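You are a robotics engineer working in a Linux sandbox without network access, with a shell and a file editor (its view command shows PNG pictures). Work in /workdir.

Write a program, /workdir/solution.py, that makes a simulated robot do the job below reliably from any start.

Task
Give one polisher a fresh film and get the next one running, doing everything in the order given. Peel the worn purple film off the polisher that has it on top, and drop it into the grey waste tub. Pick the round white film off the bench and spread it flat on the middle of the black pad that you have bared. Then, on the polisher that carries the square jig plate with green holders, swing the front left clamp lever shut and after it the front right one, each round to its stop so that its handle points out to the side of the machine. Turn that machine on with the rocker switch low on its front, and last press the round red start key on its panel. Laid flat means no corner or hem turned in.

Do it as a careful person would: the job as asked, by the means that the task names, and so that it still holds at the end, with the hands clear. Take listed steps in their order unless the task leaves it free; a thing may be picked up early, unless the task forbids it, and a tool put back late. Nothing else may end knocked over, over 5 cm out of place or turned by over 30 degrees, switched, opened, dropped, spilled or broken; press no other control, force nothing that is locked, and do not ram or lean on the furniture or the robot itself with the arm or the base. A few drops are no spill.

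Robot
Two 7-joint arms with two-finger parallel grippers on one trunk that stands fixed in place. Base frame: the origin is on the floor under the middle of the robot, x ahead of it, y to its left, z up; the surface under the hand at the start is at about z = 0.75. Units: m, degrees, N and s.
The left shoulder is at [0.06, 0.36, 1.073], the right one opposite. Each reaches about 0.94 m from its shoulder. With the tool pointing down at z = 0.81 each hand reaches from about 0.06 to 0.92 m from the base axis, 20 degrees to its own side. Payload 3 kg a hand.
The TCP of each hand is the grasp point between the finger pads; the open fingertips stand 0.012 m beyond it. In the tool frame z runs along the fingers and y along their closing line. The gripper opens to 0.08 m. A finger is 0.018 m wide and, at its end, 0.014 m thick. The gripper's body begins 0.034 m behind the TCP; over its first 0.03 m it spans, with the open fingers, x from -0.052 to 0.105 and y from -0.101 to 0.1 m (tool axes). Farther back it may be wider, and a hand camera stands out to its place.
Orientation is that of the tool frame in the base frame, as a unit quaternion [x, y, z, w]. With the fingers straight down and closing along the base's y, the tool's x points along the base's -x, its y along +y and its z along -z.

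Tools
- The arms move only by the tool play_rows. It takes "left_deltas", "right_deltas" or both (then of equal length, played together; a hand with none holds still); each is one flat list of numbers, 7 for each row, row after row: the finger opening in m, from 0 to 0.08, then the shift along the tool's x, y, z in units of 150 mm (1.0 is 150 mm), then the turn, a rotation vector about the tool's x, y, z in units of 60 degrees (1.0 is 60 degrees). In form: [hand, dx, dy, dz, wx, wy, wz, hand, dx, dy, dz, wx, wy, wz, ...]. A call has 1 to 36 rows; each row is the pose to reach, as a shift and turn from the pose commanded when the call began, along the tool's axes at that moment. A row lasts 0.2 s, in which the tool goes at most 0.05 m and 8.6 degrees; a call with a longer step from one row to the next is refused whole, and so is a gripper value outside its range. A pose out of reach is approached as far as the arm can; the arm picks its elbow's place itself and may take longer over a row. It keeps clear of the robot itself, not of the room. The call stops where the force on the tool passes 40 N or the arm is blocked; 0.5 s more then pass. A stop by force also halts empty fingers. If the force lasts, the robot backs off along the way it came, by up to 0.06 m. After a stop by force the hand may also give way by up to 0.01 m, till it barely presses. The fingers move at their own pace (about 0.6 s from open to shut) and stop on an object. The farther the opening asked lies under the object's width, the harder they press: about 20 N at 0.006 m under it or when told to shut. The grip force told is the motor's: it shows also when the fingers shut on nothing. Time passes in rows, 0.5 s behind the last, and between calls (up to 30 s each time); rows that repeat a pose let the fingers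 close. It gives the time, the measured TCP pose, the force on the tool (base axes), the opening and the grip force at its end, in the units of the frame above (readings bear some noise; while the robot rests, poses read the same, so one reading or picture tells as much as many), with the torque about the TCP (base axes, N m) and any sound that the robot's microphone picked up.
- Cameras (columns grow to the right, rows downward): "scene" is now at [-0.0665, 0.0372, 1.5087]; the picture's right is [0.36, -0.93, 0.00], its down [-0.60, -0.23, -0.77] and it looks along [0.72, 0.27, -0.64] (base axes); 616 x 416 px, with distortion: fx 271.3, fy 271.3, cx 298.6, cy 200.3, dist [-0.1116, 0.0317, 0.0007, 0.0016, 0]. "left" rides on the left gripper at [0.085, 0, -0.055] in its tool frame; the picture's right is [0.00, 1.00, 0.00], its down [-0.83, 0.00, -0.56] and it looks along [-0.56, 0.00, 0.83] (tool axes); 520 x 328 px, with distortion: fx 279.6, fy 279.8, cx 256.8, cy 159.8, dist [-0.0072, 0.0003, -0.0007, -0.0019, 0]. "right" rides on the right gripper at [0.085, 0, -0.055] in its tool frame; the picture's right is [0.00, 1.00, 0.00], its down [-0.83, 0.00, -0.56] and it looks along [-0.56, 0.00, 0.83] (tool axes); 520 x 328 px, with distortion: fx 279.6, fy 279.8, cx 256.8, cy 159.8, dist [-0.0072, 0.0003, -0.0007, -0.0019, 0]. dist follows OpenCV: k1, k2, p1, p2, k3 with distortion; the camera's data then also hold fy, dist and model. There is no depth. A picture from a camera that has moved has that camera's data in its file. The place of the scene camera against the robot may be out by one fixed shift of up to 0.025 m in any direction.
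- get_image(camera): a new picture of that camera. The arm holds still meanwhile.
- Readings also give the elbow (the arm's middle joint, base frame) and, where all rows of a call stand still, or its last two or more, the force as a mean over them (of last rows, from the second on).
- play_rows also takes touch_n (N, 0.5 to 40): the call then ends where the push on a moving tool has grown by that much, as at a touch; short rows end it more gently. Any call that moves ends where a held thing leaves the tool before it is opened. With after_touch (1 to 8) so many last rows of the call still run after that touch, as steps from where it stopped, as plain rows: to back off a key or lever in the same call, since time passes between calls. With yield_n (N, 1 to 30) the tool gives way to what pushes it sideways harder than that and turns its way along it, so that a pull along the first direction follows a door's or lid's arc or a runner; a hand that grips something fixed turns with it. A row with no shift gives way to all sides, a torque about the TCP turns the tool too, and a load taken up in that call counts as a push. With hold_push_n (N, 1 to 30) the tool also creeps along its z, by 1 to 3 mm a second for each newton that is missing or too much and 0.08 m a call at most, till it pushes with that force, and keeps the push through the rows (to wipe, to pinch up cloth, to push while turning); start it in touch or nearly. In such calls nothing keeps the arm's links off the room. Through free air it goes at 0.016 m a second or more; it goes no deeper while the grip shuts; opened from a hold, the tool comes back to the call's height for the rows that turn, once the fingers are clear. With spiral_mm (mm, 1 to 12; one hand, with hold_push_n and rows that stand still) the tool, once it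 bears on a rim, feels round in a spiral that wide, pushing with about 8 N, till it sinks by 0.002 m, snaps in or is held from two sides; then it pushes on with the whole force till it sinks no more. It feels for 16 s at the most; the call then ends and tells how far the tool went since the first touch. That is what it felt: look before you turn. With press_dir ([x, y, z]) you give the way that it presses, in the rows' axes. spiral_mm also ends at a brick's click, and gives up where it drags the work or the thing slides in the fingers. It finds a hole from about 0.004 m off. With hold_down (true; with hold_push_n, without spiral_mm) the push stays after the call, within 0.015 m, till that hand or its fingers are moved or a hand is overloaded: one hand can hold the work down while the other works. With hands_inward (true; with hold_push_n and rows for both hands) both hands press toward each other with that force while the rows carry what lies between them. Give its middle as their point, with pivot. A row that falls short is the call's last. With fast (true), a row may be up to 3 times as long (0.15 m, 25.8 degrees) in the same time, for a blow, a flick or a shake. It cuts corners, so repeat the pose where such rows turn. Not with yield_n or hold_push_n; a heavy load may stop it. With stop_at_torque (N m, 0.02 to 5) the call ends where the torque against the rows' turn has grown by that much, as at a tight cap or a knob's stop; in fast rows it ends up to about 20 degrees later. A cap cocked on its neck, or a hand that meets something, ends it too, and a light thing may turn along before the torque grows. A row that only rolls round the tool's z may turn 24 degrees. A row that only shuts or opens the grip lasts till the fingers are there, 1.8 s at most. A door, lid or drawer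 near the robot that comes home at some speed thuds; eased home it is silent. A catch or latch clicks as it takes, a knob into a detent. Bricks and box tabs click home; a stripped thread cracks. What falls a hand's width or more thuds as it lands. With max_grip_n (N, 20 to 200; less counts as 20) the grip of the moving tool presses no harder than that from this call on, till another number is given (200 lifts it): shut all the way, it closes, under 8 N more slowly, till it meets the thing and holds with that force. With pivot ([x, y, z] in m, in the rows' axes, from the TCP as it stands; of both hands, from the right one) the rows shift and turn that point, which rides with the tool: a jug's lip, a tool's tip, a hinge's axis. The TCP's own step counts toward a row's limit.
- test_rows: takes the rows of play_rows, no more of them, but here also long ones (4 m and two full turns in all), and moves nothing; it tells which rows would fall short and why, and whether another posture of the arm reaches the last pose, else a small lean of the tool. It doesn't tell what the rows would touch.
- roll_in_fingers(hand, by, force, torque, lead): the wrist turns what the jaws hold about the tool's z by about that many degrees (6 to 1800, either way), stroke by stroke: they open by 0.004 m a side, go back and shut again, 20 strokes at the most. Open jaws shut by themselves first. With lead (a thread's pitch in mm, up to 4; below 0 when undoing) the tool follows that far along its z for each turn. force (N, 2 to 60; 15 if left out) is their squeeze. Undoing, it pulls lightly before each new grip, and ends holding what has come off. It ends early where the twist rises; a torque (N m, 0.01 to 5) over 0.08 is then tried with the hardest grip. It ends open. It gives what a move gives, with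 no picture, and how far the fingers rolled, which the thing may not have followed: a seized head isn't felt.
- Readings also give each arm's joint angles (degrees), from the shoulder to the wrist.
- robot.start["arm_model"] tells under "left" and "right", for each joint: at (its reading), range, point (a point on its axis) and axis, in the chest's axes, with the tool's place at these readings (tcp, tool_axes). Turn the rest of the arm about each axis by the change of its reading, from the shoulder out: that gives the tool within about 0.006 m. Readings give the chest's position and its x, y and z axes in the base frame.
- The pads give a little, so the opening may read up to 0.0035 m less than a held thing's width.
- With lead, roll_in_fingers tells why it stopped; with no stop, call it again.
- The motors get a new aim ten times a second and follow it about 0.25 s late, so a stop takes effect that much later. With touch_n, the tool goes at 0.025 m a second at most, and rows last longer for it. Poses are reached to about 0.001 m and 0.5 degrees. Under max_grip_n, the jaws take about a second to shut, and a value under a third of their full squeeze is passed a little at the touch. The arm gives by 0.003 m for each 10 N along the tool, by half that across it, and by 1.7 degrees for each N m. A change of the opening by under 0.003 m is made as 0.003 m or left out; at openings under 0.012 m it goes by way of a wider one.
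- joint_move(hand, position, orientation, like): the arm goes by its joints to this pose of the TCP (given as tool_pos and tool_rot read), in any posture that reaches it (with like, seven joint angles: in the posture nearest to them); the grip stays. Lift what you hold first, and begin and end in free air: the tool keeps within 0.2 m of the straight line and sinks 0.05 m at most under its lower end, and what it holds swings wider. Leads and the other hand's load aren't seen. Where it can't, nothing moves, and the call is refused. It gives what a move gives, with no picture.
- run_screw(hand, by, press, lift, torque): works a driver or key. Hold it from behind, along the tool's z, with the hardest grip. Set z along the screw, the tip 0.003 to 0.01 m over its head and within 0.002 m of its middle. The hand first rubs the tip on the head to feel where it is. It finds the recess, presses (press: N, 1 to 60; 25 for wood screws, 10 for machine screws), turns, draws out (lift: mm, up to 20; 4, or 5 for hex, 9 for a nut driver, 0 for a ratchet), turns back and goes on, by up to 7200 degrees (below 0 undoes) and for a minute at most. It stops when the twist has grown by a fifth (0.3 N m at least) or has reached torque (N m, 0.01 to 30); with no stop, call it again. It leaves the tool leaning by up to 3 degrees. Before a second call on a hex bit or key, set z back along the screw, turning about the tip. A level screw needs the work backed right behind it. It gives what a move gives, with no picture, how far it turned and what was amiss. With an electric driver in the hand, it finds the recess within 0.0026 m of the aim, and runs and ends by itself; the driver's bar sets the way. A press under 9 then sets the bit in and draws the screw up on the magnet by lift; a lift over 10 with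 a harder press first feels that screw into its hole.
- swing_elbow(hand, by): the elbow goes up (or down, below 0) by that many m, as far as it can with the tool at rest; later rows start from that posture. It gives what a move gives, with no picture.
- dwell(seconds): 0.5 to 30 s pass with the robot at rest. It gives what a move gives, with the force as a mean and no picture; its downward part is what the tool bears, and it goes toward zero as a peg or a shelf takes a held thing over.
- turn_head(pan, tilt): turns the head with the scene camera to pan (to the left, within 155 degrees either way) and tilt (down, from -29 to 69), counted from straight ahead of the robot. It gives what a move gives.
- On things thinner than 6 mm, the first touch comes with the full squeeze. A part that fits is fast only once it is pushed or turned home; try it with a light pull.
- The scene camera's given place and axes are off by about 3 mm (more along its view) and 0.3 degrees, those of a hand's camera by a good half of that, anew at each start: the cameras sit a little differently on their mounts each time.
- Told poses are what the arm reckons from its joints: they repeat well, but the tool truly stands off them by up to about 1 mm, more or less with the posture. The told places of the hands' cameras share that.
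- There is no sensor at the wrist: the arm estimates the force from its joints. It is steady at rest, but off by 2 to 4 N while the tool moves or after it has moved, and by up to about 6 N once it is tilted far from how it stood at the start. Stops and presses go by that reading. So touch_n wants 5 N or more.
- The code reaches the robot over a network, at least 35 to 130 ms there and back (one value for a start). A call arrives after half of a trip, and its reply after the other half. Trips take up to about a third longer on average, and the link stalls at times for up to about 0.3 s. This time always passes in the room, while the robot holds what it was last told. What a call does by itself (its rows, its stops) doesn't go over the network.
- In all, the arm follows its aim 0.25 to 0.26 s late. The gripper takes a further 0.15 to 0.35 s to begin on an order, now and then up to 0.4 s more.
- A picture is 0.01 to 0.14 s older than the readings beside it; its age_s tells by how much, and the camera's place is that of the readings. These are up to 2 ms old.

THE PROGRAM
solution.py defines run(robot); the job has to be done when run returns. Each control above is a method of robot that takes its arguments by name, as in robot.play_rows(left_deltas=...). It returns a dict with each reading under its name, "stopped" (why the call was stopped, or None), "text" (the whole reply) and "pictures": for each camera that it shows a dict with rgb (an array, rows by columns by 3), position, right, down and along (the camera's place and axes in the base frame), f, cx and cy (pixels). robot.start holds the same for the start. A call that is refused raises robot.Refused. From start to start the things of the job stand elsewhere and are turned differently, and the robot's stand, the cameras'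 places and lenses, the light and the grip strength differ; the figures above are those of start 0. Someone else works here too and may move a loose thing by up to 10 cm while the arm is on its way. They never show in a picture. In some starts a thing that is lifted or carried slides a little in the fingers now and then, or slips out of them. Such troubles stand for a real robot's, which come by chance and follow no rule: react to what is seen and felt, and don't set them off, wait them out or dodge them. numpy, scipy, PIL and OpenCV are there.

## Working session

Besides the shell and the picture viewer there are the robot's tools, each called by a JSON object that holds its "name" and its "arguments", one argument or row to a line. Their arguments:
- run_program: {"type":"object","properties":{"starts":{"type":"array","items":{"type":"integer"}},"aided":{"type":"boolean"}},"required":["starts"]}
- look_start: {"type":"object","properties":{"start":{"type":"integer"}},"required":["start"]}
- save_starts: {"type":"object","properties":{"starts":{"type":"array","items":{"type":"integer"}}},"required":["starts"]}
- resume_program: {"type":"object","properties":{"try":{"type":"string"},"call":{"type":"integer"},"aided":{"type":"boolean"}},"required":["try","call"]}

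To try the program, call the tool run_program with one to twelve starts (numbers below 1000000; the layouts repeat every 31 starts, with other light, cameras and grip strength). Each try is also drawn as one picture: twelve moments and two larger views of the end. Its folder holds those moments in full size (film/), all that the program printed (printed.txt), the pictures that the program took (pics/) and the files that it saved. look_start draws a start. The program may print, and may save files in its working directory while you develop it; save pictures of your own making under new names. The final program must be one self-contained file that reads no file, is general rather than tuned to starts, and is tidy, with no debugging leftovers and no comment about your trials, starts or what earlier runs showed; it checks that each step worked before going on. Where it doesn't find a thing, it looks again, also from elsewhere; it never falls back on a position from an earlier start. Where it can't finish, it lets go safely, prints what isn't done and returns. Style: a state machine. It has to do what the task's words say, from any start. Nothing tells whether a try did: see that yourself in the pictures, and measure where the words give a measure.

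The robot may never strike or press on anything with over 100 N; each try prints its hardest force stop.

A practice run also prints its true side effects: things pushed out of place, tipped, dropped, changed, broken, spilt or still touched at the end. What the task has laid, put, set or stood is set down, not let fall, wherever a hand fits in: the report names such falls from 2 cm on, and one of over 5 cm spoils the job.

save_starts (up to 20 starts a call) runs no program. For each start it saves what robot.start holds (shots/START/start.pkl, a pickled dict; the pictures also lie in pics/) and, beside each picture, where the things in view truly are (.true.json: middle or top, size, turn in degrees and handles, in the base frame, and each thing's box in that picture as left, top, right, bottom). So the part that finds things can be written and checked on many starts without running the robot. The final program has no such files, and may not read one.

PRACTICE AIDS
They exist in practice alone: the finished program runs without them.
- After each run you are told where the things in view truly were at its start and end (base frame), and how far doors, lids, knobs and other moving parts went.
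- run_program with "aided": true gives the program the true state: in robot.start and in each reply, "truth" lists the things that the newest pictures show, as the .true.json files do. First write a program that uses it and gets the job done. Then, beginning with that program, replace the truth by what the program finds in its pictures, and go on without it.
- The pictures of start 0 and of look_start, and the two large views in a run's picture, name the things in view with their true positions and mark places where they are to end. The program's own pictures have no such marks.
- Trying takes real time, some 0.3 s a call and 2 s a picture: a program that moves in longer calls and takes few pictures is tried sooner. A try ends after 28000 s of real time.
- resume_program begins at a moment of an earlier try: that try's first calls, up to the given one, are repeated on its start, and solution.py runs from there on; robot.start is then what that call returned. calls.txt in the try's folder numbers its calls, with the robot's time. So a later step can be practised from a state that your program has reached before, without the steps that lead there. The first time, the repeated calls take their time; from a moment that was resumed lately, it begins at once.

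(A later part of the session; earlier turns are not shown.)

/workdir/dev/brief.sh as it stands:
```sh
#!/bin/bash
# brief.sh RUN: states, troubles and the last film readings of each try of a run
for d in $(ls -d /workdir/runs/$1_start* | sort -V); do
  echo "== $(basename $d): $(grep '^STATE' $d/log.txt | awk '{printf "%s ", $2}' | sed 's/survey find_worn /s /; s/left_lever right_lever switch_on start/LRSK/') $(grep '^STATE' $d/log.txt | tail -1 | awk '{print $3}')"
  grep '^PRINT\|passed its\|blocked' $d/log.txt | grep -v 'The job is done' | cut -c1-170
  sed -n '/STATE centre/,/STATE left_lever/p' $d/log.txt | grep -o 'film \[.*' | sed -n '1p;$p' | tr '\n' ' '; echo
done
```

{"name": "run_program", "arguments": {
  "starts": [42,44,47,51,54,59],
  "aided": true
}}

```text
start 42: the program ran to its end; ended at 239 s after 141 calls; force stops 0; side effects: none; picture: runs/030_start42/film.png
truly, at the start (base frame, m): polishing film middle [0.712, 0.419, 1.019], its own corners [[0.667, 0.464, 1.019], [0.667, 0.374, 1.019], [0.757, 0.374, 1.019], [0.757, 0.464, 1.019]], 100% lying open; waste water tub middle [0.413, 0.23, 0.8], turned 79.0 degrees; polishing film middle [0.44, 0.4, 0.75], its own corners [[0.395, 0.445, 0.75], [0.395, 0.355, 0.75], [0.485, 0.355, 0.75], [0.485, 0.445, 0.75]], 100% lying open; first polisher pad seat top [0.712, 0.419, 1.019], turned -90.0 degrees; front left clamp lever middle [0.608, 0.014, 1.043], turned to 115.0 degrees (shut 0.0, open 115.0); front right clamp lever middle [0.602, -0.162, 1.043], turned to 115.0 degrees (shut 0.0, open 115.0); mains switch middle [0.539, -0.152, 0.785], turned to -12.0 degrees (shut -12.0, open 12.0); start key middle [0.559, -0.125, 0.87], slid to -0.0 (shut 0.0, open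 0.001); front right clamp lever middle [0.597, 0.324, 1.043], turned to 112.0 degrees (shut 0.0, open 115.0); green-holder polishing jig middle [0.711, -0.073, 1.029], turned -91.0 degrees; back right clamp lever middle [0.801, -0.181, 1.043], turned to 0.0 degrees (shut 0.0, open 115.0); front left clamp lever middle [0.601, 0.501, 1.043], turned to 115.0 degrees (shut 0.0, open 115.0); back left clamp lever middle [0.808, 0.034, 1.043], turned to 0.0 degrees (shut 0.0, open 115.0); rubber polishing pad middle [0.712, 0.419, 1.016], turned -90.0 degrees; platen middle [0.712, 0.419, 1.008], turned to -0.0 degrees (shut 0.0, open 360.0); clear key middle [0.559, -0.103, 0.87], slid to -0.0 (shut 0.0, open 0.001)
truly, at the end (base frame, m): polishing film middle [0.417, 0.242, 0.767], its own corners [[0.361, 0.237, 0.779], [0.416, 0.187, 0.781], [0.474, 0.241, 0.757], [0.414, 0.299, 0.756]], 82% lying open; waste water tub middle [0.413, 0.23, 0.8], turned 79.0 degrees; polishing film middle [0.709, 0.417, 1.025], its own corners [[0.652, 0.443, 1.03], [0.681, 0.363, 1.023], [0.765, 0.39, 1.025], [0.734, 0.473, 1.022]], 100% lying open; first polisher pad seat top [0.712, 0.419, 1.019], turned -90.0 degrees; front left clamp lever middle [0.614, 0.036, 1.043], turned to 0.0 degrees (shut 0.0, open 115.0); front right clamp lever middle [0.619, -0.179, 1.043], turned to 0.0 degrees (shut 0.0, open 115.0); mains switch middle [0.539, -0.152, 0.785], turned to 12.0 degrees (shut -12.0, open 12.0); start key middle [0.559, -0.125, 0.87], slid to -0.0 (shut 0.0, open 0.001); front right clamp lever middle [0.597, 0.324, 1.043], turned to 112.0 degrees (shut 0.0, open 115.0); front left clamp lever middle [0.601, 0.501, 1.043], turned to 115.0 degrees (shut 0.0, open 115.0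); rubber polishing pad middle [0.712, 0.419, 1.016], turned -90.0 degrees; platen middle [0.712, 0.419, 1.008], turned to 0.0 degrees (shut 0.0, open 360.0); start key middle [0.554, 0.361, 0.87], slid to -0.0 (shut 0.0, open 0.001); clear key middle [0.554, 0.384, 0.87], slid to -0.0 (shut 0.0, open 0.001); jog key middle [0.554, 0.406, 0.87], slid to -0.0 (shut 0.0, open 0.001); down key middle [0.554, 0.429, 0.87], slid to -0.0 (shut 0.0, open 0.001)
truly, parts that move: front left clamp lever turns from 0 (shut) to 115 (open) degrees: 115 at the start, -0 to 115 on the way, 0 at the end; front right clamp lever turns from 0 (shut) to 115 (open) degrees: 115 at the start, -0 to 115 on the way, 0 at the end; mains switch turns from -12 (shut) to 12 (open) degrees: -12 at the start, -12 to 12 on the way, 12 at the end; start key slides from 0 (shut) to 1 (open) mm: -0 at the start, -0 to 0.8 on the way, -0 at the end; front right clamp lever turns from 0 (shut) to 115 (open) degrees: 112 at the start, 112 to 112 on the way, 112 at the end; back right clamp lever turns from 0 (shut) to 115 (open) degrees: 0 at the start, 0 to 115 on the way, 0 at the end; front left clamp lever turns from 0 (shut) to 115 (open) degrees: 115 at the start, 115 to 115 on the way, 115 at the end; back left clamp lever turns from 0 (shut) to 115 (open) degrees: 0 at the start, 0 to 115 on the way, 0 at the end
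The job is done.

start 44: the program ran to its end; ended at 298 s after 186 calls; force stops 0; side effects: none; picture: runs/030_start44/film.png
truly, at the start (base frame, m): polishing film middle [0.712, 0.469, 1.019], its own corners [[0.667, 0.514, 1.019], [0.667, 0.424, 1.019], [0.757, 0.424, 1.019], [0.757, 0.514, 1.019]], 100% lying open; waste water tub middle [0.426, 0.297, 0.8], turned 1.0 degrees; polishing film middle [0.44, 0.45, 0.75], its own corners [[0.395, 0.495, 0.75], [0.395, 0.405, 0.75], [0.485, 0.405, 0.75], [0.485, 0.495, 0.75]], 100% lying open; first polisher pad seat top [0.712, 0.469, 1.019], turned -90.0 degrees; front left clamp lever middle [0.608, 0.064, 1.043], turned to 115.0 degrees (shut 0.0, open 115.0); front right clamp lever middle [0.602, -0.112, 1.043], turned to 115.0 degrees (shut 0.0, open 115.0); mains switch middle [0.539, -0.102, 0.785], turned to -12.0 degrees (shut -12.0, open 12.0); start key middle [0.559, -0.075, 0.87], slid to -0.0 (shut 0.0, open 0.001); front right clamp lever middle [0.597, 0.374, 1.043], turned to 112.0 degrees (shut 0.0, open 115.0); green-holder polishing jig middle [0.711, -0.023, 1.029], turned -91.0 degrees; front left clamp lever middle [0.601, 0.551, 1.043], turned to 115.0 degrees (shut 0.0, open 115.0); rubber polishing pad middle [0.712, 0.469, 1.016], turned -90.0 degrees; back right clamp lever middle [0.801, -0.131, 1.043], turned to 0.0 degrees (shut 0.0, open 115.0); platen middle [0.712, 0.469, 1.008], turned to -0.0 degrees (shut 0.0, open 360.0)
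truly, at the end (base frame, m): polishing film middle [0.421, 0.297, 0.762], its own corners [[0.376, 0.337, 0.754], [0.38, 0.253, 0.76], [0.465, 0.255, 0.762], [0.46, 0.341, 0.768]], 98% lying open; waste water tub middle [0.426, 0.297, 0.8], turned 1.0 degrees; polishing film middle [0.711, 0.468, 1.022], its own corners [[0.659, 0.504, 1.024], [0.675, 0.416, 1.019], [0.763, 0.432, 1.026], [0.746, 0.52, 1.019]], 100% lying open; first polisher pad seat top [0.712, 0.469, 1.019], turned -90.0 degrees; front left clamp lever middle [0.614, 0.086, 1.043], turned to 0.0 degrees (shut 0.0, open 115.0); front right clamp lever middle [0.619, -0.129, 1.043], turned to 0.0 degrees (shut 0.0, open 115.0); mains switch middle [0.539, -0.102, 0.785], turned to 12.0 degrees (shut -12.0, open 12.0); start key middle [0.559, -0.075, 0.87], slid to -0.0 (shut 0.0, open 0.001); front right clamp lever middle [0.597, 0.374, 1.043], turned to 112.0 degrees (shut 0.0, open 115.0); front left clamp lever middle [0.601, 0.551, 1.043], turned to 115.0 degrees (shut 0.0, open 115.0); rubber polishing pad middle [0.712, 0.469, 1.016], turned -90.0 degrees; platen middle [0.712, 0.469, 1.008], turned to -0.0 degrees (shut 0.0, open 360.0); start key middle [0.554, 0.411, 0.87], slid to -0.0 (shut 0.0, open 0.001); back right clamp lever middle [0.813, 0.375, 1.043], turned to 115.0 degrees (shut 0.0, open 115.0); back left clamp lever middle [0.811, 0.552, 1.043], turned to 115.0 degrees (shut 0.0, open 115.0); bottle cap middle [0.66, -0.455, 0.902], turned -70.0 degrees
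truly, parts that move: front left clamp lever turns from 0 (shut) to 115 (open) degrees: 115 at the start, -0 to 115 on the way, 0 at the end; front right clamp lever turns from 0 (shut) to 115 (open) degrees: 115 at the start, -0 to 115 on the way, 0 at the end; mains switch turns from -12 (shut) to 12 (open) degrees: -12 at the start, -12 to 12 on the way, 12 at the end; start key slides from 0 (shut) to 1 (open) mm: -0 at the start, -0 to 1 on the way, -0 at the end; front right clamp lever turns from 0 (shut) to 115 (open) degrees: 112 at the start, 112 to 112 on the way, 112 at the end; front left clamp lever turns from 0 (shut) to 115 (open) degrees: 115 at the start, 115 to 115 on the way, 115 at the end; back right clamp lever turns from 0 (shut) to 115 (open) degrees: 0 at the start, 0 to 115 on the way, 115 at the end; platen turns from 0 (shut) to 360 (open) degrees: -0 at the start, -2665.4 to -0 on the way, -0 at the end
The job is done.

start 47: the program ran to its end; ended at 173 s after 95 calls; force stops 0; side effects: none; picture: runs/030_start47/film.png
truly, at the start (base frame, m): polishing film middle [0.712, 0.419, 1.019], its own corners [[0.667, 0.464, 1.019], [0.667, 0.374, 1.019], [0.757, 0.374, 1.019], [0.757, 0.464, 1.019]], 100% lying open; waste water tub middle [0.421, 0.194, 0.8], turned 93.0 degrees; polishing film middle [0.44, 0.4, 0.75], its own corners [[0.395, 0.445, 0.75], [0.395, 0.355, 0.75], [0.485, 0.355, 0.75], [0.485, 0.445, 0.75]], 100% lying open; first polisher pad seat top [0.712, 0.419, 1.019], turned -90.0 degrees; front left clamp lever middle [0.608, 0.014, 1.043], turned to 115.0 degrees (shut 0.0, open 115.0); front right clamp lever middle [0.602, -0.162, 1.043], turned to 115.0 degrees (shut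 0.0, open 115.0); mains switch middle [0.539, -0.152, 0.785], turned to -12.0 degrees (shut -12.0, open 12.0); start key middle [0.559, -0.125, 0.87], slid to -0.0 (shut 0.0, open 0.001); front right clamp lever middle [0.597, 0.324, 1.043], turned to 112.0 degrees (shut 0.0, open 115.0); front left clamp lever middle [0.601, 0.501, 1.043], turned to 115.0 degrees (shut 0.0, open 115.0); green-holder polishing jig middle [0.711, -0.073, 1.029], turned -91.0 degrees; back right clamp lever middle [0.801, -0.181, 1.043], turned to 0.0 degrees (shut 0.0, open 115.0); rubber polishing pad middle [0.712, 0.419, 1.016], turned -90.0 degrees; platen middle [0.712, 0.419, 1.008], turned to -0.0 degrees (shut 0.0, open 360.0); back right clamp lever middle [0.813, 0.325, 1.043], turned to 115.0 degrees (shut 0.0, open 115.0); back left clamp lever middle [0.808, 0.034, 1.043], turned to 0.0 degrees (shut 0.0, open 115.0)
truly, at the end (base frame, m): polishing film middle [0.423, 0.194, 0.773], its own corners [[0.444, 0.246, 0.785], [0.369, 0.216, 0.768], [0.407, 0.139, 0.774], [0.477, 0.175, 0.768]], 88% lying open; waste water tub middle [0.421, 0.194, 0.8], turned 93.0 degrees; polishing film middle [0.713, 0.421, 1.019], its own corners [[0.668, 0.466, 1.019], [0.668, 0.376, 1.019], [0.758, 0.376, 1.019], [0.758, 0.466, 1.019]], 100% lying open; first polisher pad seat top [0.712, 0.419, 1.019], turned -90.0 degrees; front left clamp lever middle [0.614, 0.036, 1.043], turned to -0.0 degrees (shut 0.0, open 115.0); front right clamp lever middle [0.619, -0.179, 1.043], turned to 0.0 degrees (shut 0.0, open 115.0); mains switch middle [0.539, -0.152, 0.785], turned to 12.0 degrees (shut -12.0, open 12.0); start key middle [0.559, -0.125, 0.87], slid to -0.0 (shut 0.0, open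 0.001); front right clamp lever middle [0.597, 0.324, 1.043], turned to 112.0 degrees (shut 0.0, open 115.0); front left clamp lever middle [0.601, 0.501, 1.043], turned to 115.0 degrees (shut 0.0, open 115.0); rubber polishing pad middle [0.712, 0.419, 1.016], turned -90.0 degrees; platen middle [0.712, 0.419, 1.008], turned to -0.0 degrees (shut 0.0, open 360.0); start key middle [0.554, 0.361, 0.87], slid to -0.0 (shut 0.0, open 0.001); back right clamp lever middle [0.813, 0.325, 1.043], turned to 115.0 degrees (shut 0.0, open 115.0); back left clamp lever middle [0.811, 0.502, 1.043], turned to 115.0 degrees (shut 0.0, open 115.0); bottle cap middle [0.66, -0.505, 0.902], turned -70.0 degrees
truly, parts that move: front left clamp lever turns from 0 (shut) to 115 (open) degrees: 115 at the start, -0 to 115 on the way, -0 at the end; front right clamp lever turns from 0 (shut) to 115 (open) degrees: 115 at the start, -0 to 115 on the way, 0 at the end; mains switch turns from -12 (shut) to 12 (open) degrees: -12 at the start, -12 to 12 on the way, 12 at the end; start key slides from 0 (shut) to 1 (open) mm: -0 at the start, -0 to 0.9 on the way, -0 at the end; front right clamp lever turns from 0 (shut) to 115 (open) degrees: 112 at the start, 112 to 112 on the way, 112 at the end; front left clamp lever turns from 0 (shut) to 115 (open) degrees: 115 at the start, 115 to 115 on the way, 115 at the end; back right clamp lever turns from 0 (shut) to 115 (open) degrees: 0 at the start, 0 to 0 on the way, 0 at the end; platen turns from 0 (shut) to 360 (open) degrees: -0 at the start, -2649.9 to -0 on the way, -0 at the end
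The job is done.

start 51: the program ran to its end; ended at 237 s after 144 calls; force stops 0; side effects: none; picture: runs/030_start51/film.png
truly, at the start (base frame, m): polishing film middle [0.712, 0.369, 1.019], its own corners [[0.667, 0.414, 1.019], [0.667, 0.324, 1.019], [0.757, 0.324, 1.019], [0.757, 0.414, 1.019]], 100% lying open; waste water tub middle [0.42, 0.169, 0.8], turned -17.0 degrees; polishing film middle [0.44, 0.35, 0.75], its own corners [[0.395, 0.395, 0.75], [0.395, 0.305, 0.75], [0.485, 0.305, 0.75], [0.485, 0.395, 0.75]], 100% lying open; first polisher pad seat top [0.712, 0.369, 1.019], turned -90.0 degrees; front left clamp lever middle [0.608, -0.036, 1.043], turned to 115.0 degrees (shut 0.0, open 115.0); front right clamp lever middle [0.602, -0.212, 1.043], turned to 115.0 degrees (shut 0.0, open 115.0); mains switch middle [0.539, -0.202, 0.785], turned to -12.0 degrees (shut -12.0, open 12.0); start key middle [0.559, -0.175, 0.87], slid to -0.0 (shut 0.0, open 0.001); front right clamp lever middle [0.597, 0.274, 1.043], turned to 112.0 degrees (shut 0.0, open 115.0); green-holder polishing jig middle [0.711, -0.122, 1.029], turned -91.0 degrees; back right clamp lever middle [0.801, -0.231, 1.043], turned to 0.0 degrees (shut 0.0, open 115.0); front left clamp lever middle [0.601, 0.451, 1.043], turned to 115.0 degrees (shut 0.0, open 115.0); rubber polishing pad middle [0.712, 0.369, 1.016], turned -90.0 degrees; back left clamp lever middle [0.808, -0.016, 1.043], turned to 0.0 degrees (shut 0.0, open 115.0); platen middle [0.712, 0.369, 1.008], turned to -0.0 degrees (shut 0.0, open 360.0); back right clamp lever middle [0.813, 0.276, 1.043], turned to 115.0 degrees (shut 0.0, open 115.0)
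truly, at the end (base frame, m): polishing film middle [0.423, 0.168, 0.766], its own corners [[0.379, 0.209, 0.774], [0.38, 0.125, 0.764], [0.468, 0.128, 0.755], [0.465, 0.212, 0.758]], 100% lying open; waste water tub middle [0.42, 0.169, 0.8], turned -17.0 degrees; polishing film middle [0.711, 0.369, 1.02], its own corners [[0.663, 0.41, 1.025], [0.669, 0.321, 1.019], [0.759, 0.328, 1.019], [0.751, 0.417, 1.02]], 100% lying open; first polisher pad seat top [0.712, 0.369, 1.019], turned -90.0 degrees; front left clamp lever middle [0.614, -0.014, 1.043], turned to 0.0 degrees (shut 0.0, open 115.0); front right clamp lever middle [0.619, -0.229, 1.043], turned to 0.0 degrees (shut 0.0, open 115.0); mains switch middle [0.539, -0.202, 0.785], turned to 12.0 degrees (shut -12.0, open 12.0); start key middle [0.559, -0.175, 0.87], slid to -0.0 (shut 0.0, open 0.001); front right clamp lever middle [0.597, 0.274, 1.043], turned to 112.0 degrees (shut 0.0, open 115.0); front left clamp lever middle [0.601, 0.451, 1.043], turned to 115.0 degrees (shut 0.0, open 115.0); rubber polishing pad middle [0.712, 0.369, 1.016], turned -90.0 degrees; platen middle [0.712, 0.369, 1.008], turned to -0.0 degrees (shut 0.0, open 360.0); start key middle [0.554, 0.312, 0.87], slid to -0.0 (shut 0.0, open 0.001); back right clamp lever middle [0.813, 0.276, 1.043], turned to 115.0 degrees (shut 0.0, open 115.0); back left clamp lever middle [0.81, 0.453, 1.043], turned to 115.0 degrees (shut 0.0, open 115.0); bottle cap middle [0.66, -0.555, 0.902], turned -70.0 degrees
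truly, parts that move: front left clamp lever turns from 0 (shut) to 115 (open) degrees: 115 at the start, -0 to 115 on the way, 0 at the end; front right clamp lever turns from 0 (shut) to 115 (open) degrees: 115 at the start, -0 to 115 on the way, 0 at the end; mains switch turns from -12 (shut) to 12 (open) degrees: -12 at the start, -12 to 12 on the way, 12 at the end; start key slides from 0 (shut) to 1 (open) mm: -0 at the start, -0 to 0.9 on the way, -0 at the end; front right clamp lever turns from 0 (shut) to 115 (open) degrees: 112 at the start, 112 to 112 on the way, 112 at the end; back right clamp lever turns from 0 (shut) to 115 (open) degrees: 0 at the start, 0 to 0 on the way, 0 at the end; front left clamp lever turns from 0 (shut) to 115 (open) degrees: 115 at the start, 115 to 115 on the way, 115 at the end; back left clamp lever turns from 0 (shut) to 115 (open) degrees: 0 at the start, 0 to 115 on the way, 115 at the end
The job is done.

start 54: the program ran to its end; ended at 165 s after 93 calls; force stops 0; side effects: none; picture: runs/030_start54/film.png
truly, at the start (base frame, m): polishing film middle [0.762, 0.469, 1.019], its own corners [[0.717, 0.514, 1.019], [0.717, 0.424, 1.019], [0.807, 0.424, 1.019], [0.807, 0.514, 1.019]], 100% lying open; waste water tub middle [0.461, 0.249, 0.8], turned 89.0 degrees; polishing film middle [0.49, 0.45, 0.75], its own corners [[0.445, 0.495, 0.75], [0.445, 0.405, 0.75], [0.535, 0.405, 0.75], [0.535, 0.495, 0.75]], 100% lying open; first polisher pad seat top [0.762, 0.469, 1.019], turned -90.0 degrees; front left clamp lever middle [0.658, 0.064, 1.043], turned to 115.0 degrees (shut 0.0, open 115.0); front right clamp lever middle [0.652, -0.112, 1.043], turned to 115.0 degrees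 (shut 0.0, open 115.0); mains switch middle [0.589, -0.102, 0.785], turned to -12.0 degrees (shut -12.0, open 12.0); start key middle [0.609, -0.075, 0.87], slid to -0.0 (shut 0.0, open 0.001); front right clamp lever middle [0.647, 0.374, 1.043], turned to 112.0 degrees (shut 0.0, open 115.0); front left clamp lever middle [0.651, 0.551, 1.043], turned to 115.0 degrees (shut 0.0, open 115.0); rubber polishing pad middle [0.762, 0.469, 1.016], turned -90.0 degrees; platen middle [0.762, 0.469, 1.008], turned to -0.0 degrees (shut 0.0, open 360.0); back right clamp lever middle [0.863, 0.375, 1.043], turned to 115.0 degrees (shut 0.0, open 115.0); start key middle [0.604, 0.411, 0.87], slid to -0.0 (shut 0.0, open 0.001); clear key middle [0.604, 0.434, 0.87], slid to -0.0 (shut 0.0, open 0.001); jog key middle [0.604, 0.456, 0.87], slid to -0.0 (shut 0.0, open 0.001)
truly, at the end (base frame, m): polishing film middle [0.464, 0.241, 0.764], its own corners [[0.404, 0.229, 0.754], [0.479, 0.181, 0.754], [0.519, 0.249, 0.79], [0.453, 0.303, 0.763]], 100% lying open; waste water tub middle [0.461, 0.249, 0.8], turned 89.0 degrees; polishing film middle [0.761, 0.468, 1.019], its own corners [[0.716, 0.513, 1.019], [0.717, 0.423, 1.019], [0.807, 0.424, 1.019], [0.806, 0.514, 1.019]], 100% lying open; first polisher pad seat top [0.762, 0.469, 1.019], turned -90.0 degrees; front left clamp lever middle [0.664, 0.086, 1.043], turned to 0.0 degrees (shut 0.0, open 115.0); front right clamp lever middle [0.669, -0.129, 1.043], turned to 0.0 degrees (shut 0.0, open 115.0); mains switch middle [0.589, -0.102, 0.785], turned to 12.0 degrees (shut -12.0, open 12.0); start key middle [0.609, -0.075, 0.87], slid to -0.0 (shut 0.0, open 0.001); front right clamp lever middle [0.647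, 0.374, 1.043], turned to 112.0 degrees (shut 0.0, open 115.0); front left clamp lever middle [0.651, 0.551, 1.043], turned to 115.0 degrees (shut 0.0, open 115.0); rubber polishing pad middle [0.762, 0.469, 1.016], turned -90.0 degrees; platen middle [0.762, 0.469, 1.008], turned to -0.0 degrees (shut 0.0, open 360.0); start key middle [0.604, 0.411, 0.87], slid to -0.0 (shut 0.0, open 0.001); clear key middle [0.604, 0.434, 0.87], slid to -0.0 (shut 0.0, open 0.001); jog key middle [0.604, 0.456, 0.87], slid to -0.0 (shut 0.0, open 0.001); down key middle [0.604, 0.479, 0.87], slid to -0.0 (shut 0.0, open 0.001)
truly, parts that move: front left clamp lever turns from 0 (shut) to 115 (open) degrees: 115 at the start, -0 to 115 on the way, 0 at the end; front right clamp lever turns from 0 (shut) to 115 (open) degrees: 115 at the start, -0 to 115 on the way, 0 at the end; mains switch turns from -12 (shut) to 12 (open) degrees: -12 at the start, -12 to 12 on the way, 12 at the end; start key slides from 0 (shut) to 1 (open) mm: -0 at the start, -0 to 1 on the way, -0 at the end; front right clamp lever turns from 0 (shut) to 115 (open) degrees: 112 at the start, 112 to 112 on the way, 112 at the end; front left clamp lever turns from 0 (shut) to 115 (open) degrees: 115 at the start, 115 to 115 on the way, 115 at the end; platen turns from 0 (shut) to 360 (open) degrees: -0 at the start, -2774.8 to -0 on the way, -0 at the end; back right clamp lever turns from 0 (shut) to 115 (open) degrees: 115 at the start, 0 to 115 on the way, 0 at the end
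The job is done.

start 59: the program ran to its end; ended at 158 s after 86 calls; force stops 0; side effects: none; picture: runs/030_start59/film.png
truly, at the start (base frame, m): polishing film middle [0.812, 0.419, 1.019], its own corners [[0.767, 0.464, 1.019], [0.767, 0.374, 1.019], [0.857, 0.374, 1.019], [0.857, 0.464, 1.019]], 100% lying open; waste water tub middle [0.506, 0.198, 0.8], turned -92.0 degrees; polishing film middle [0.54, 0.4, 0.75], its own corners [[0.495, 0.445, 0.75], [0.495, 0.355, 0.75], [0.585, 0.355, 0.75], [0.585, 0.445, 0.75]], 100% lying open; first polisher pad seat top [0.812, 0.419, 1.019], turned -90.0 degrees; front left clamp lever middle [0.708, 0.014, 1.043], turned to 115.0 degrees (shut 0.0, open 115.0); front right clamp lever middle [0.702, -0.162, 1.043], turned to 115.0 degrees (shut 0.0, open 115.0); mains switch middle [0.639, -0.152, 0.785], turned to -12.0 degrees (shut -12.0, open 12.0); start key middle [0.659, -0.125, 0.87], slid to -0.0 (shut 0.0, open 0.001); front right clamp lever middle [0.697, 0.324, 1.043], turned to 112.0 degrees (shut 0.0, open 115.0); front left clamp lever middle [0.701, 0.501, 1.043], turned to 115.0 degrees (shut 0.0, open 115.0)
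truly, at the end (base frame, m): polishing film middle [0.509, 0.197, 0.772], its own corners [[0.455, 0.182, 0.765], [0.52, 0.14, 0.764], [0.563, 0.217, 0.765], [0.498, 0.252, 0.773]], 86% lying open; waste water tub middle [0.506, 0.198, 0.8], turned -92.0 degrees; polishing film middle [0.813, 0.421, 1.019], its own corners [[0.767, 0.464, 1.019], [0.77, 0.374, 1.019], [0.86, 0.377, 1.019], [0.857, 0.467, 1.019]], 100% lying open; first polisher pad seat top [0.812, 0.419, 1.019], turned -90.0 degrees; front left clamp lever middle [0.714, 0.036, 1.043], turned to 0.0 degrees (shut 0.0, open 115.0); front right clamp lever middle [0.719, -0.179, 1.043], turned to 0.0 degrees (shut 0.0, open 115.0); mains switch middle [0.639, -0.152, 0.785], turned to 12.0 degrees (shut -12.0, open 12.0); start key middle [0.659, -0.125, 0.87], slid to -0.0 (shut 0.0, open 0.001); front right clamp lever middle [0.697, 0.324, 1.043], turned to 112.0 degrees (shut 0.0, open 115.0); front left clamp lever middle [0.701, 0.501, 1.043], turned to 115.0 degrees (shut 0.0, open 115.0); rubber polishing pad middle [0.812, 0.419, 1.016], turned -90.0 degrees; platen middle [0.812, 0.419, 1.008], turned to 0.0 degrees (shut 0.0, open 360.0); back right clamp lever middle [0.913, 0.325, 1.043], turned to 115.0 degrees (shut 0.0, open 115.0); back left clamp lever middle [0.911, 0.502, 1.043], turned to 115.0 degrees (shut 0.0, open 115.0); bottle cap middle [0.663, 0.117, 0.902], turned -70.0 degrees; first fibre polisher middle [0.78, 0.416, 0.912], turned -90.0 degrees
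truly, parts that move: front left clamp lever turns from 0 (shut) to 115 (open) degrees: 115 at the start, -0 to 115 on the way, 0 at the end; front right clamp lever turns from 0 (shut) to 115 (open) degrees: 115 at the start, -0 to 115 on the way, 0 at the end; mains switch turns from -12 (shut) to 12 (open) degrees: -12 at the start, -12 to 12 on the way, 12 at the end; start key slides from 0 (shut) to 1 (open) mm: -0 at the start, -0 to 0.7 on the way, -0 at the end; front right clamp lever turns from 0 (shut) to 115 (open) degrees: 112 at the start, 112 to 112 on the way, 112 at the end; front left clamp lever turns from 0 (shut) to 115 (open) degrees: 115 at the start, 115 to 115 on the way, 115 at the end; platen turns from 0 (shut) to 360 (open) degrees: -0 at the start, -416.4 to -0 on the way, 0 at the end; jog key slides from 0 (shut) to 1 (open) mm: -0 at the start, -0 to -0 on the way, -0 at the end
The job is done.
```

```bash
cd /workdir; dev/brief.sh 030; sed -n '/STATE find_fresh/,/STATE left_lever/p' runs/030_start42/log.txt | sed 's/ q \[[^]]*\]//' | cut -c1-200
```

```text
== 030_start42: s peel find_tub dump find_fresh pick find_fresh pick lay centre find_fresh pick find_fresh pick lay centre LRSK  t=226
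film [0.442, 0.442, 0.75] top 0.752 c [0, 0, 0, 0] o 1.00 film [0.709, 0.417, 1.025] top 1.042 c [5, -2, 0, -3] o 1.00 
== 030_start44: s peel find_tub dump find_fresh pick find_fresh pick find_fresh pick find_fresh pick find_fresh pick lay centre find_fresh pick lay centre centre LRSK  t=286
film [0.445, 0.48, 0.753] top 0.758 c [3, -3, 4, -3] o 1.00 film [0.711, 0.468, 1.022] top 1.027 c [2, -3, 4, -3] o 1.00 
== 030_start47: s peel find_tub dump find_tub dump find_tub dump find_fresh pick lay centre LRSK  t=160
film [0.713, 0.421, 1.019] top 1.019 c [0, 0, 0, 0] o 1.00 film [0.713, 0.421, 1.019] top 1.019 c [0, 0, 0, 0] o 1.00 
== 030_start51: s peel find_tub find_worn peel find_tub dump find_fresh pick find_fresh pick find_fresh pick lay centre centre LRSK  t=225
film [0.708, 0.358, 1.02] top 1.025 c [5, -1, -1, -1] o 1.00 film [0.711, 0.369, 1.02] top 1.025 c [5, -1, -1, 0] o 1.00 
== 030_start54: s peel find_tub dump find_fresh pick lay centre centre LRSK  t=152
film [0.759, 0.466, 1.019] top 1.019 c [0, 0, 0, 0] o 1.00 film [0.761, 0.468, 1.019] top 1.019 c [0, 0, 0, 0] o 1.00 
== 030_start59: s peel find_tub dump find_fresh pick lay centre LRSK  t=145
film [0.813, 0.421, 1.019] top 1.019 c [0, 0, 0, 0] o 1.00 film [0.813, 0.421, 1.019] top 1.019 c [0, 0, 0, 0] o 1.00 
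STATE find_fresh t=44
   26 l n3  [0.4768, 0.3375, 1.0796] F [1.2, 1.0, -0.8] g 0.0799    film [0.417, 0.242, 0.767] top 0.810 c [12, 14, -10, -11] o 0.82
   27 image left
  FIT FILM [0.4406 0.3995 0.75   0.    ] match 0.99 err [ 0.6 -0.5]
STATE pick t=47
   28 l n7  [0.4401, 0.4397, 0.9] F [-0.3, -0.6, -1.8] g 0.0105    film [0.44, 0.4, 0.75] top 0.750 c [0, 0, 0, 0] o 1.00
   29 l n7  [0.4398, 0.439, 0.7999] F [0.7, -0.9, 0.0] g 0.0105    film [0.44, 0.4, 0.75] top 0.750 c [0, 0, 0, 0] o 1.00
   30 l n2  [0.4409, 0.4392, 0.7829] F [-0.7, -0.6, -0.7] g 0.0105    film [0.44, 0.4, 0.75] top 0.750 c [0, 0, 0, 0] o 1.00
   31 swing_elbow -0.2368999999999999 [0.197, 0.0791, 1.1669] 
   32 l n2  [0.4406, 0.4391, 0.7735] F [1.2, -1.2, -2.0] g 0.0105    film [0.44, 0.4, 0.75] top 0.750 c [0, 0, 0, 0] o 1.00
   33 l n6  [0.4402, 0.4402, 0.7636] F [1.8, -1.8, 5.1] g 0.0105    film [0.44, 0.4, 0.75] top 0.750 c [0, 0, 0, 0] o 1.00
   34 l n12 [0.4408, 0.4797, 0.7636] F [0.4, -3.1, 5.3] g 0.0103    film [0.441, 0.439, 0.75] top 0.750 c [0, 0, 0, 0] o 1.00
   35 l n4  [0.4401, 0.4795, 0.7865] F [1.0, -1.0, -1.1] g 0.0105    film [0.441, 0.439, 0.75] top 0.750 c [0, 0, 0, 0] o 1.00
STATE find_fresh t=62
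   36 swing_elbow 0.23699999999999988 [0.2298, 0.349, 1.3521] 
   37 l n5  [0.4769, 0.4792, 0.9297] F [0.9, -2.8, -1.9] g 0.0799    film [0.441, 0.439, 0.75] top 0.750 c [0, 0, 0, 0] o 1.00
   38 l n7  [0.4764, 0.3374, 1.0803] F [0.5, -0.4, -1.0] g 0.0799    film [0.417, 0.242, 0.767] top 0.810 c [12, 14, -10, -11] o 0.82
   39 image left
  FIT FILM [0.4413 0.439  0.75   0.    ] match 0.99 err [0.3 0. ]
STATE pick t=68
   40 l n7  [0.4397, 0.4389, 0.9001] F [1.1, -0.5, -1.7] g 0.0799    film [0.441, 0.439, 0.75] top 0.750 c [0, 0, 0, 0] o 1.00
   41 l n7  [0.4421, 0.4388, 0.8] F [0.2, -1.5, -1.5] g 0.0799    film [0.441, 0.439, 0.75] top 0.750 c [0, 0, 0, 0] o 1.00
   42 image left
  FIT FILM [0.4406 0.4399 0.75   0.    ] match 0.99 err [-0.4  0.9]
   43 l n2  [0.441, 0.4403, 0.7827] F [1.5, 0.7, 0.3] g 0.0799    film [0.441, 0.439, 0.75] top 0.750 c [0, 0, 0, 0] o 1.00
   44 swing_elbow -0.2319 [0.1849, 0.063, 1.1259] 
   45 l n2  [0.4404, 0.4407, 0.7732] F [0.8, -1.5, -0.5] g 0.0799    film [0.441, 0.439, 0.75] top 0.750 c [0, 0, 0, 0] o 1.00
   46 l n6  [0.4408, 0.4399, 0.7636] F [2.3, -0.3, 3.0] g 0.0799    film [0.441, 0.439, 0.75] top 0.750 c [0, 0, 0, 0] o 1.00
   47 l n1  [0.4409, 0.44, 0.7636] F [1.7, -0.5, 2.5] g 0.0672    film [0.441, 0.439, 0.754] top 0.762 c [-4, -4, -4, -4] o 1.00
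   48 l n1  [0.441, 0.4402, 0.7637] F [1.8, -0.4, 2.6] g 0.054    film [0.441, 0.44, 0.757] top 0.771 c [-7, -6, -7, -6] o 0.90
   49 l n1  [0.441, 0.4399, 0.7685] F [1.1, 0.5, 0.0] g 0.0356    film [0.441, 0.44, 0.764] top 0.784 c [-14, -14, -14, -14] o 0.74
   50 l n3  [0.441, 0.4396, 0.7901] F [0.7, 0.3, -1.6] g 0.0383    film [0.44, 0.439, 0.78] top 0.799 c [-6, -15, -9, -19] o 0.72
   51 image left
  FIT FILM [0.4627 0.4677 0.75   0.    ] match 0.05 err [22.7 27.7]
STATE lay t=85
   52 swing_elbow 0.2728999999999999 [0.2211, 0.326, 1.3548] 
   53 l n7  [0.4764, 0.4393, 0.9291] F [1.3, 0.4, -0.4] g 0.0381    film [0.442, 0.442, 0.75] top 0.752 c [0, 0, 0, 0] o 1.00
   54 l n10 [0.4774, 0.4195, 1.1357] F [-0.9, -0.5, -1.5] g 0.0381    film [0.442, 0.442, 0.75] top 0.752 c [0, 0, 0, 0] o 1.00
   55 l n11 [0.7128, 0.4184, 1.1348] F [0.6, 0.1, -1.6] g 0.0381    film [0.442, 0.442, 0.75] top 0.752 c [0, 0, 0, 0] o 1.00
   56 l n8  [0.7121, 0.4191, 1.0573] F [1.3, -0.1, -0.5] g 0.0381    film [0.442, 0.442, 0.75] top 0.752 c [0, 0, 0, 0] o 1.00
   57 l n1  [0.712, 0.4191, 1.0573] F [1.2, -0.1, -0.4] g 0.0572    film [0.442, 0.442, 0.75] top 0.752 c [0, 0, 0, 0] o 1.00
   58 l n1  [0.712, 0.4192, 1.0574] F [1.2, -0.1, -0.5] g 0.0799    film [0.442, 0.442, 0.75] top 0.752 c [0, 0, 0, 0] o 1.00
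STATE centre t=99
   59 l n3  [0.7116, 0.4187, 1.1343] F [0.4, -1.6, -1.9] g 0.0799    film [0.442, 0.442, 0.75] top 0.752 c [0, 0, 0, 0] o 1.00
   60 l n2  [0.6816, 0.4201, 1.145] F [2.5, -1.4, -0.7] g 0.0799    film [0.442, 0.442, 0.75] top 0.752 c [0, 0, 0, 0] o 1.00
   61 image left
  FIT FILM [0.6998 0.4487 1.019  0.    ] match 0.17 
STATE find_fresh t=101
   62 l n7  [0.4765, 0.4211, 1.1354] F [-0.4, -0.7, 0.1] g 0.0799    film [0.442, 0.442, 0.75] top 0.752 c [0, 0, 0, 0] o 1.00
   63 l n4  [0.4758, 0.3375, 1.0794] F [-0.8, -0.8, -1.5] g 0.0799    film [0.417, 0.242, 0.767] top 0.810 c [12, 14, -10, -11] o 0.82
   64 image left
  FIT FILM [0.4427 0.4413 0.75   0.    ] match 0.99 err [ 0.7 -0.7]
STATE pick t=105
   65 l n7  [0.4425, 0.4421, 0.9009] F [0.7, -1.3, 1.3] g 0.0799    film [0.442, 0.442, 0.75] top 0.752 c [0, 0, 0, 0] o 1.00
   66 l n7  [0.4428, 0.4414, 0.7997] F [0.7, 0.4, 0.5] g 0.0799    film [0.442, 0.442, 0.75] top 0.752 c [0, 0, 0, 0] o 1.00
   67 image left
  FIT FILM [0.4427 0.4423 0.75   0.    ] match 0.99 err [0.7 0.3]
   68 l n2  [0.4427, 0.4421, 0.7835] F [-1.9, 0.6, 0.8] g 0.0799    film [0.442, 0.442, 0.75] top 0.752 c [0, 0, 0, 0] o 1.00
   69 swing_elbow -0.22909999999999986 [0.1899, 0.0661, 1.1309] 
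   70 l n2  [0.4425, 0.4425, 0.7733] F [1.6, -1.4, -1.0] g 0.0799    film [0.442, 0.442, 0.75] top 0.752 c [0, 0, 0, 0] o 1.00
   71 l n6  [0.4426, 0.4423, 0.7634] F [0.7, -1.6, 4.3] g 0.0799    film [0.442, 0.442, 0.75] top 0.752 c [0, 0, 0, 0] o 1.00
   72 l n1  [0.4431, 0.4421, 0.7635] F [1.1, -0.6, 6.6] g 0.0675    film [0.443, 0.44, 0.755] top 0.770 c [1, -5, 8, -5] o 0.97
   73 l n1  [0.4431, 0.4425, 0.7635] F [0.4, -0.1, 3.5] g 0.0516    film [0.442, 0.441, 0.756] top 0.782 c [7, -6, 11, -6] o 0.82
   74 l n1  [0.4425, 0.4425, 0.7681] F [0.0, -0.4, -2.0] g 0.0378    film [0.444, 0.441, 0.757] top 0.781 c [18, -7, 17, -7] o 0.84
   75 l n3  [0.4425, 0.442, 0.7898] F [-0.4, -1.3, -2.7] g 0.0378    film [0.449, 0.435, 0.751] top 0.755 c [3, -1, 4, -1] o 1.00
   76 image left
  FIT FILM [0.4495 0.4351 0.75   0.    ] match 0.77 err [0.5 0.1]
   77 l n1  [0.4425, 0.4418, 0.7898] F [-0.6, -1.2, -2.7] g 0.0567    film [0.449, 0.435, 0.751] top 0.755 c [3, -1, 4, -1] o 1.00
   78 l n1  [0.4425, 0.4418, 0.7898] F [-0.6, -1.0, -2.8] g 0.0797    film [0.449, 0.435, 0.751] top 0.755 c [3, -1, 4, -1] o 1.00
STATE find_fresh t=124
   79 swing_elbow 0.266 [0.2229, 0.332, 1.355] 
   80 l n5  [0.4764, 0.4423, 0.9309] F [-0.5, -1.2, -1.6] g 0.0797    film [0.449, 0.435, 0.751] top 0.755 c [3, -1, 4, -1] o 1.00
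   81 l n6  [0.4756, 0.337, 1.0798] F [0.7, -0.7, -0.1] g 0.0797    film [0.417, 0.242, 0.767] top 0.810 c [12, 14, -10, -11] o 0.82
   82 image left
  FIT FILM [0.4493 0.4342 0.75   0.    ] match 0.99 err [ 0.3 -0.8]
STATE pick t=130
   83 l n7  [0.4499, 0.4342, 0.8995] F [-1.2, -1.7, -0.3] g 0.0797    film [0.449, 0.435, 0.751] top 0.755 c [3, -1, 4, -1] o 1.00
   84 l n6  [0.4497, 0.4348, 0.8001] F [1.2, 0.0, -0.2] g 0.0797    film [0.449, 0.435, 0.751] top 0.755 c [3, -1, 4, -1] o 1.00
   85 image left
  FIT FILM [0.449  0.4352 0.75   0.    ] match 0.98 err [-0.   0.2]
   86 l n2  [0.4485, 0.435, 0.7829] F [0.3, -0.1, -0.9] g 0.0797    film [0.449, 0.435, 0.751] top 0.755 c [3, -1, 4, -1] o 1.00
   87 swing_elbow -0.2279 [0.1848, 0.063, 1.127] 
   88 l n3  [0.4488, 0.4359, 0.7729] F [0.0, -0.7, -0.5] g 0.0797    film [0.449, 0.435, 0.751] top 0.755 c [3, -1, 4, -1] o 1.00
   89 l n6  [0.4492, 0.435, 0.7635] F [-1.4, -1.4, 5.2] g 0.0797    film [0.449, 0.435, 0.751] top 0.754 c [3, -1, 3, -1] o 1.00
   90 l n1  [0.4497, 0.4352, 0.7635] F [-1.8, -0.8, 5.4] g 0.0675    film [0.45, 0.435, 0.756] top 0.772 c [15, -1, 11, -4] o 0.97
   91 l n1  [0.4493, 0.4354, 0.7638] F [-0.9, -1.0, 4.5] g 0.0524    film [0.449, 0.436, 0.76] top 0.784 c [21, -3, 16, -7] o 0.79
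   92 l n1  [0.4492, 0.4351, 0.7677] F [-0.9, 0.6, -0.3] g 0.0383    film [0.449, 0.436, 0.763] top 0.787 c [22, -13, 7, -10] o 0.75
   93 l n3  [0.4489, 0.4348, 0.789] F [-0.3, -0.8, -1.4] g 0.0383    film [0.451, 0.435, 0.78] top 0.822 c [38, -10, -20, -9] o 0.69
   94 image left
  FIT FILM [0.4807 0.4581 0.75   0.    ] match 0.04 err [29.7 23.1]
STATE lay t=147
   95 swing_elbow 0.272 [0.223, 0.3381, 1.355] 
   96 l n7  [0.4761, 0.4349, 0.931] F [-1.0, -1.4, -0.4] g 0.0383    film [0.478, 0.435, 0.918] top 0.969 c [46, 0, -32, -11] o 0.63
   97 l n10 [0.4774, 0.4183, 1.1342] F [1.3, 0.2, -2.1] g 0.0383    film [0.48, 0.418, 1.122] top 1.173 c [46, -1, -34, -11] o 0.61
   98 l n11 [0.7126, 0.4199, 1.1359] F [-0.9, -1.2, -1.8] g 0.0383    film [0.715, 0.42, 1.123] top 1.174 c [46, 0, -33, -11] o 0.61
   99 l n8  [0.7121, 0.4191, 1.0568] F [2.0, -1.7, -0.6] g 0.0383    film [0.714, 0.419, 1.045] top 1.093 c [44, -4, -24, -13] o 0.67
  100 l n1  [0.7122, 0.4191, 1.0569] F [2.0, -1.5, -0.9] g 0.0572    film [0.709, 0.417, 1.025] top 1.042 c [5, -2, 0, -3] o 1.00
  101 l n1  [0.7122, 0.4191, 1.0569] F [2.0, -1.4, -0.9] g 0.0799    film [0.709, 0.417, 1.025] top 1.042 c [5, -2, 0, -3] o 1.00
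STATE centre t=162
  102 l n3  [0.7122, 0.4186, 1.1347] F [1.1, -0.7, -1.0] g 0.0799    film [0.709, 0.417, 1.025] top 1.042 c [5, -2, 0, -3] o 1.00
  103 l n2  [0.6813, 0.4204, 1.144] F [1.2, -2.7, -0.8] g 0.0799    film [0.709, 0.417, 1.025] top 1.042 c [5, -2, 0, -3] o 1.00
  104 image left
  FIT FILM [0.7127 0.4168 1.019  0.    ] match 0.97 err [ 3.7 -0.2]
  105 l n7  [0.4765, 0.4221, 1.1348] F [0.6, -2.0, -0.6] g 0.0799    film [0.709, 0.417, 1.025] top 1.042 c [5, -2, 0, -3] o 1.00
  106 l n5  [0.4757, 0.3673, 1.2508] F [0.4, 1.1, -1.1] g 0.0799    film [0.709, 0.417, 1.025] top 1.042 c [5, -2, 0, -3] o 1.00
  107 joint_move  [-0.0, 0.357, 1.3941] 
STATE left_lever t=169
```

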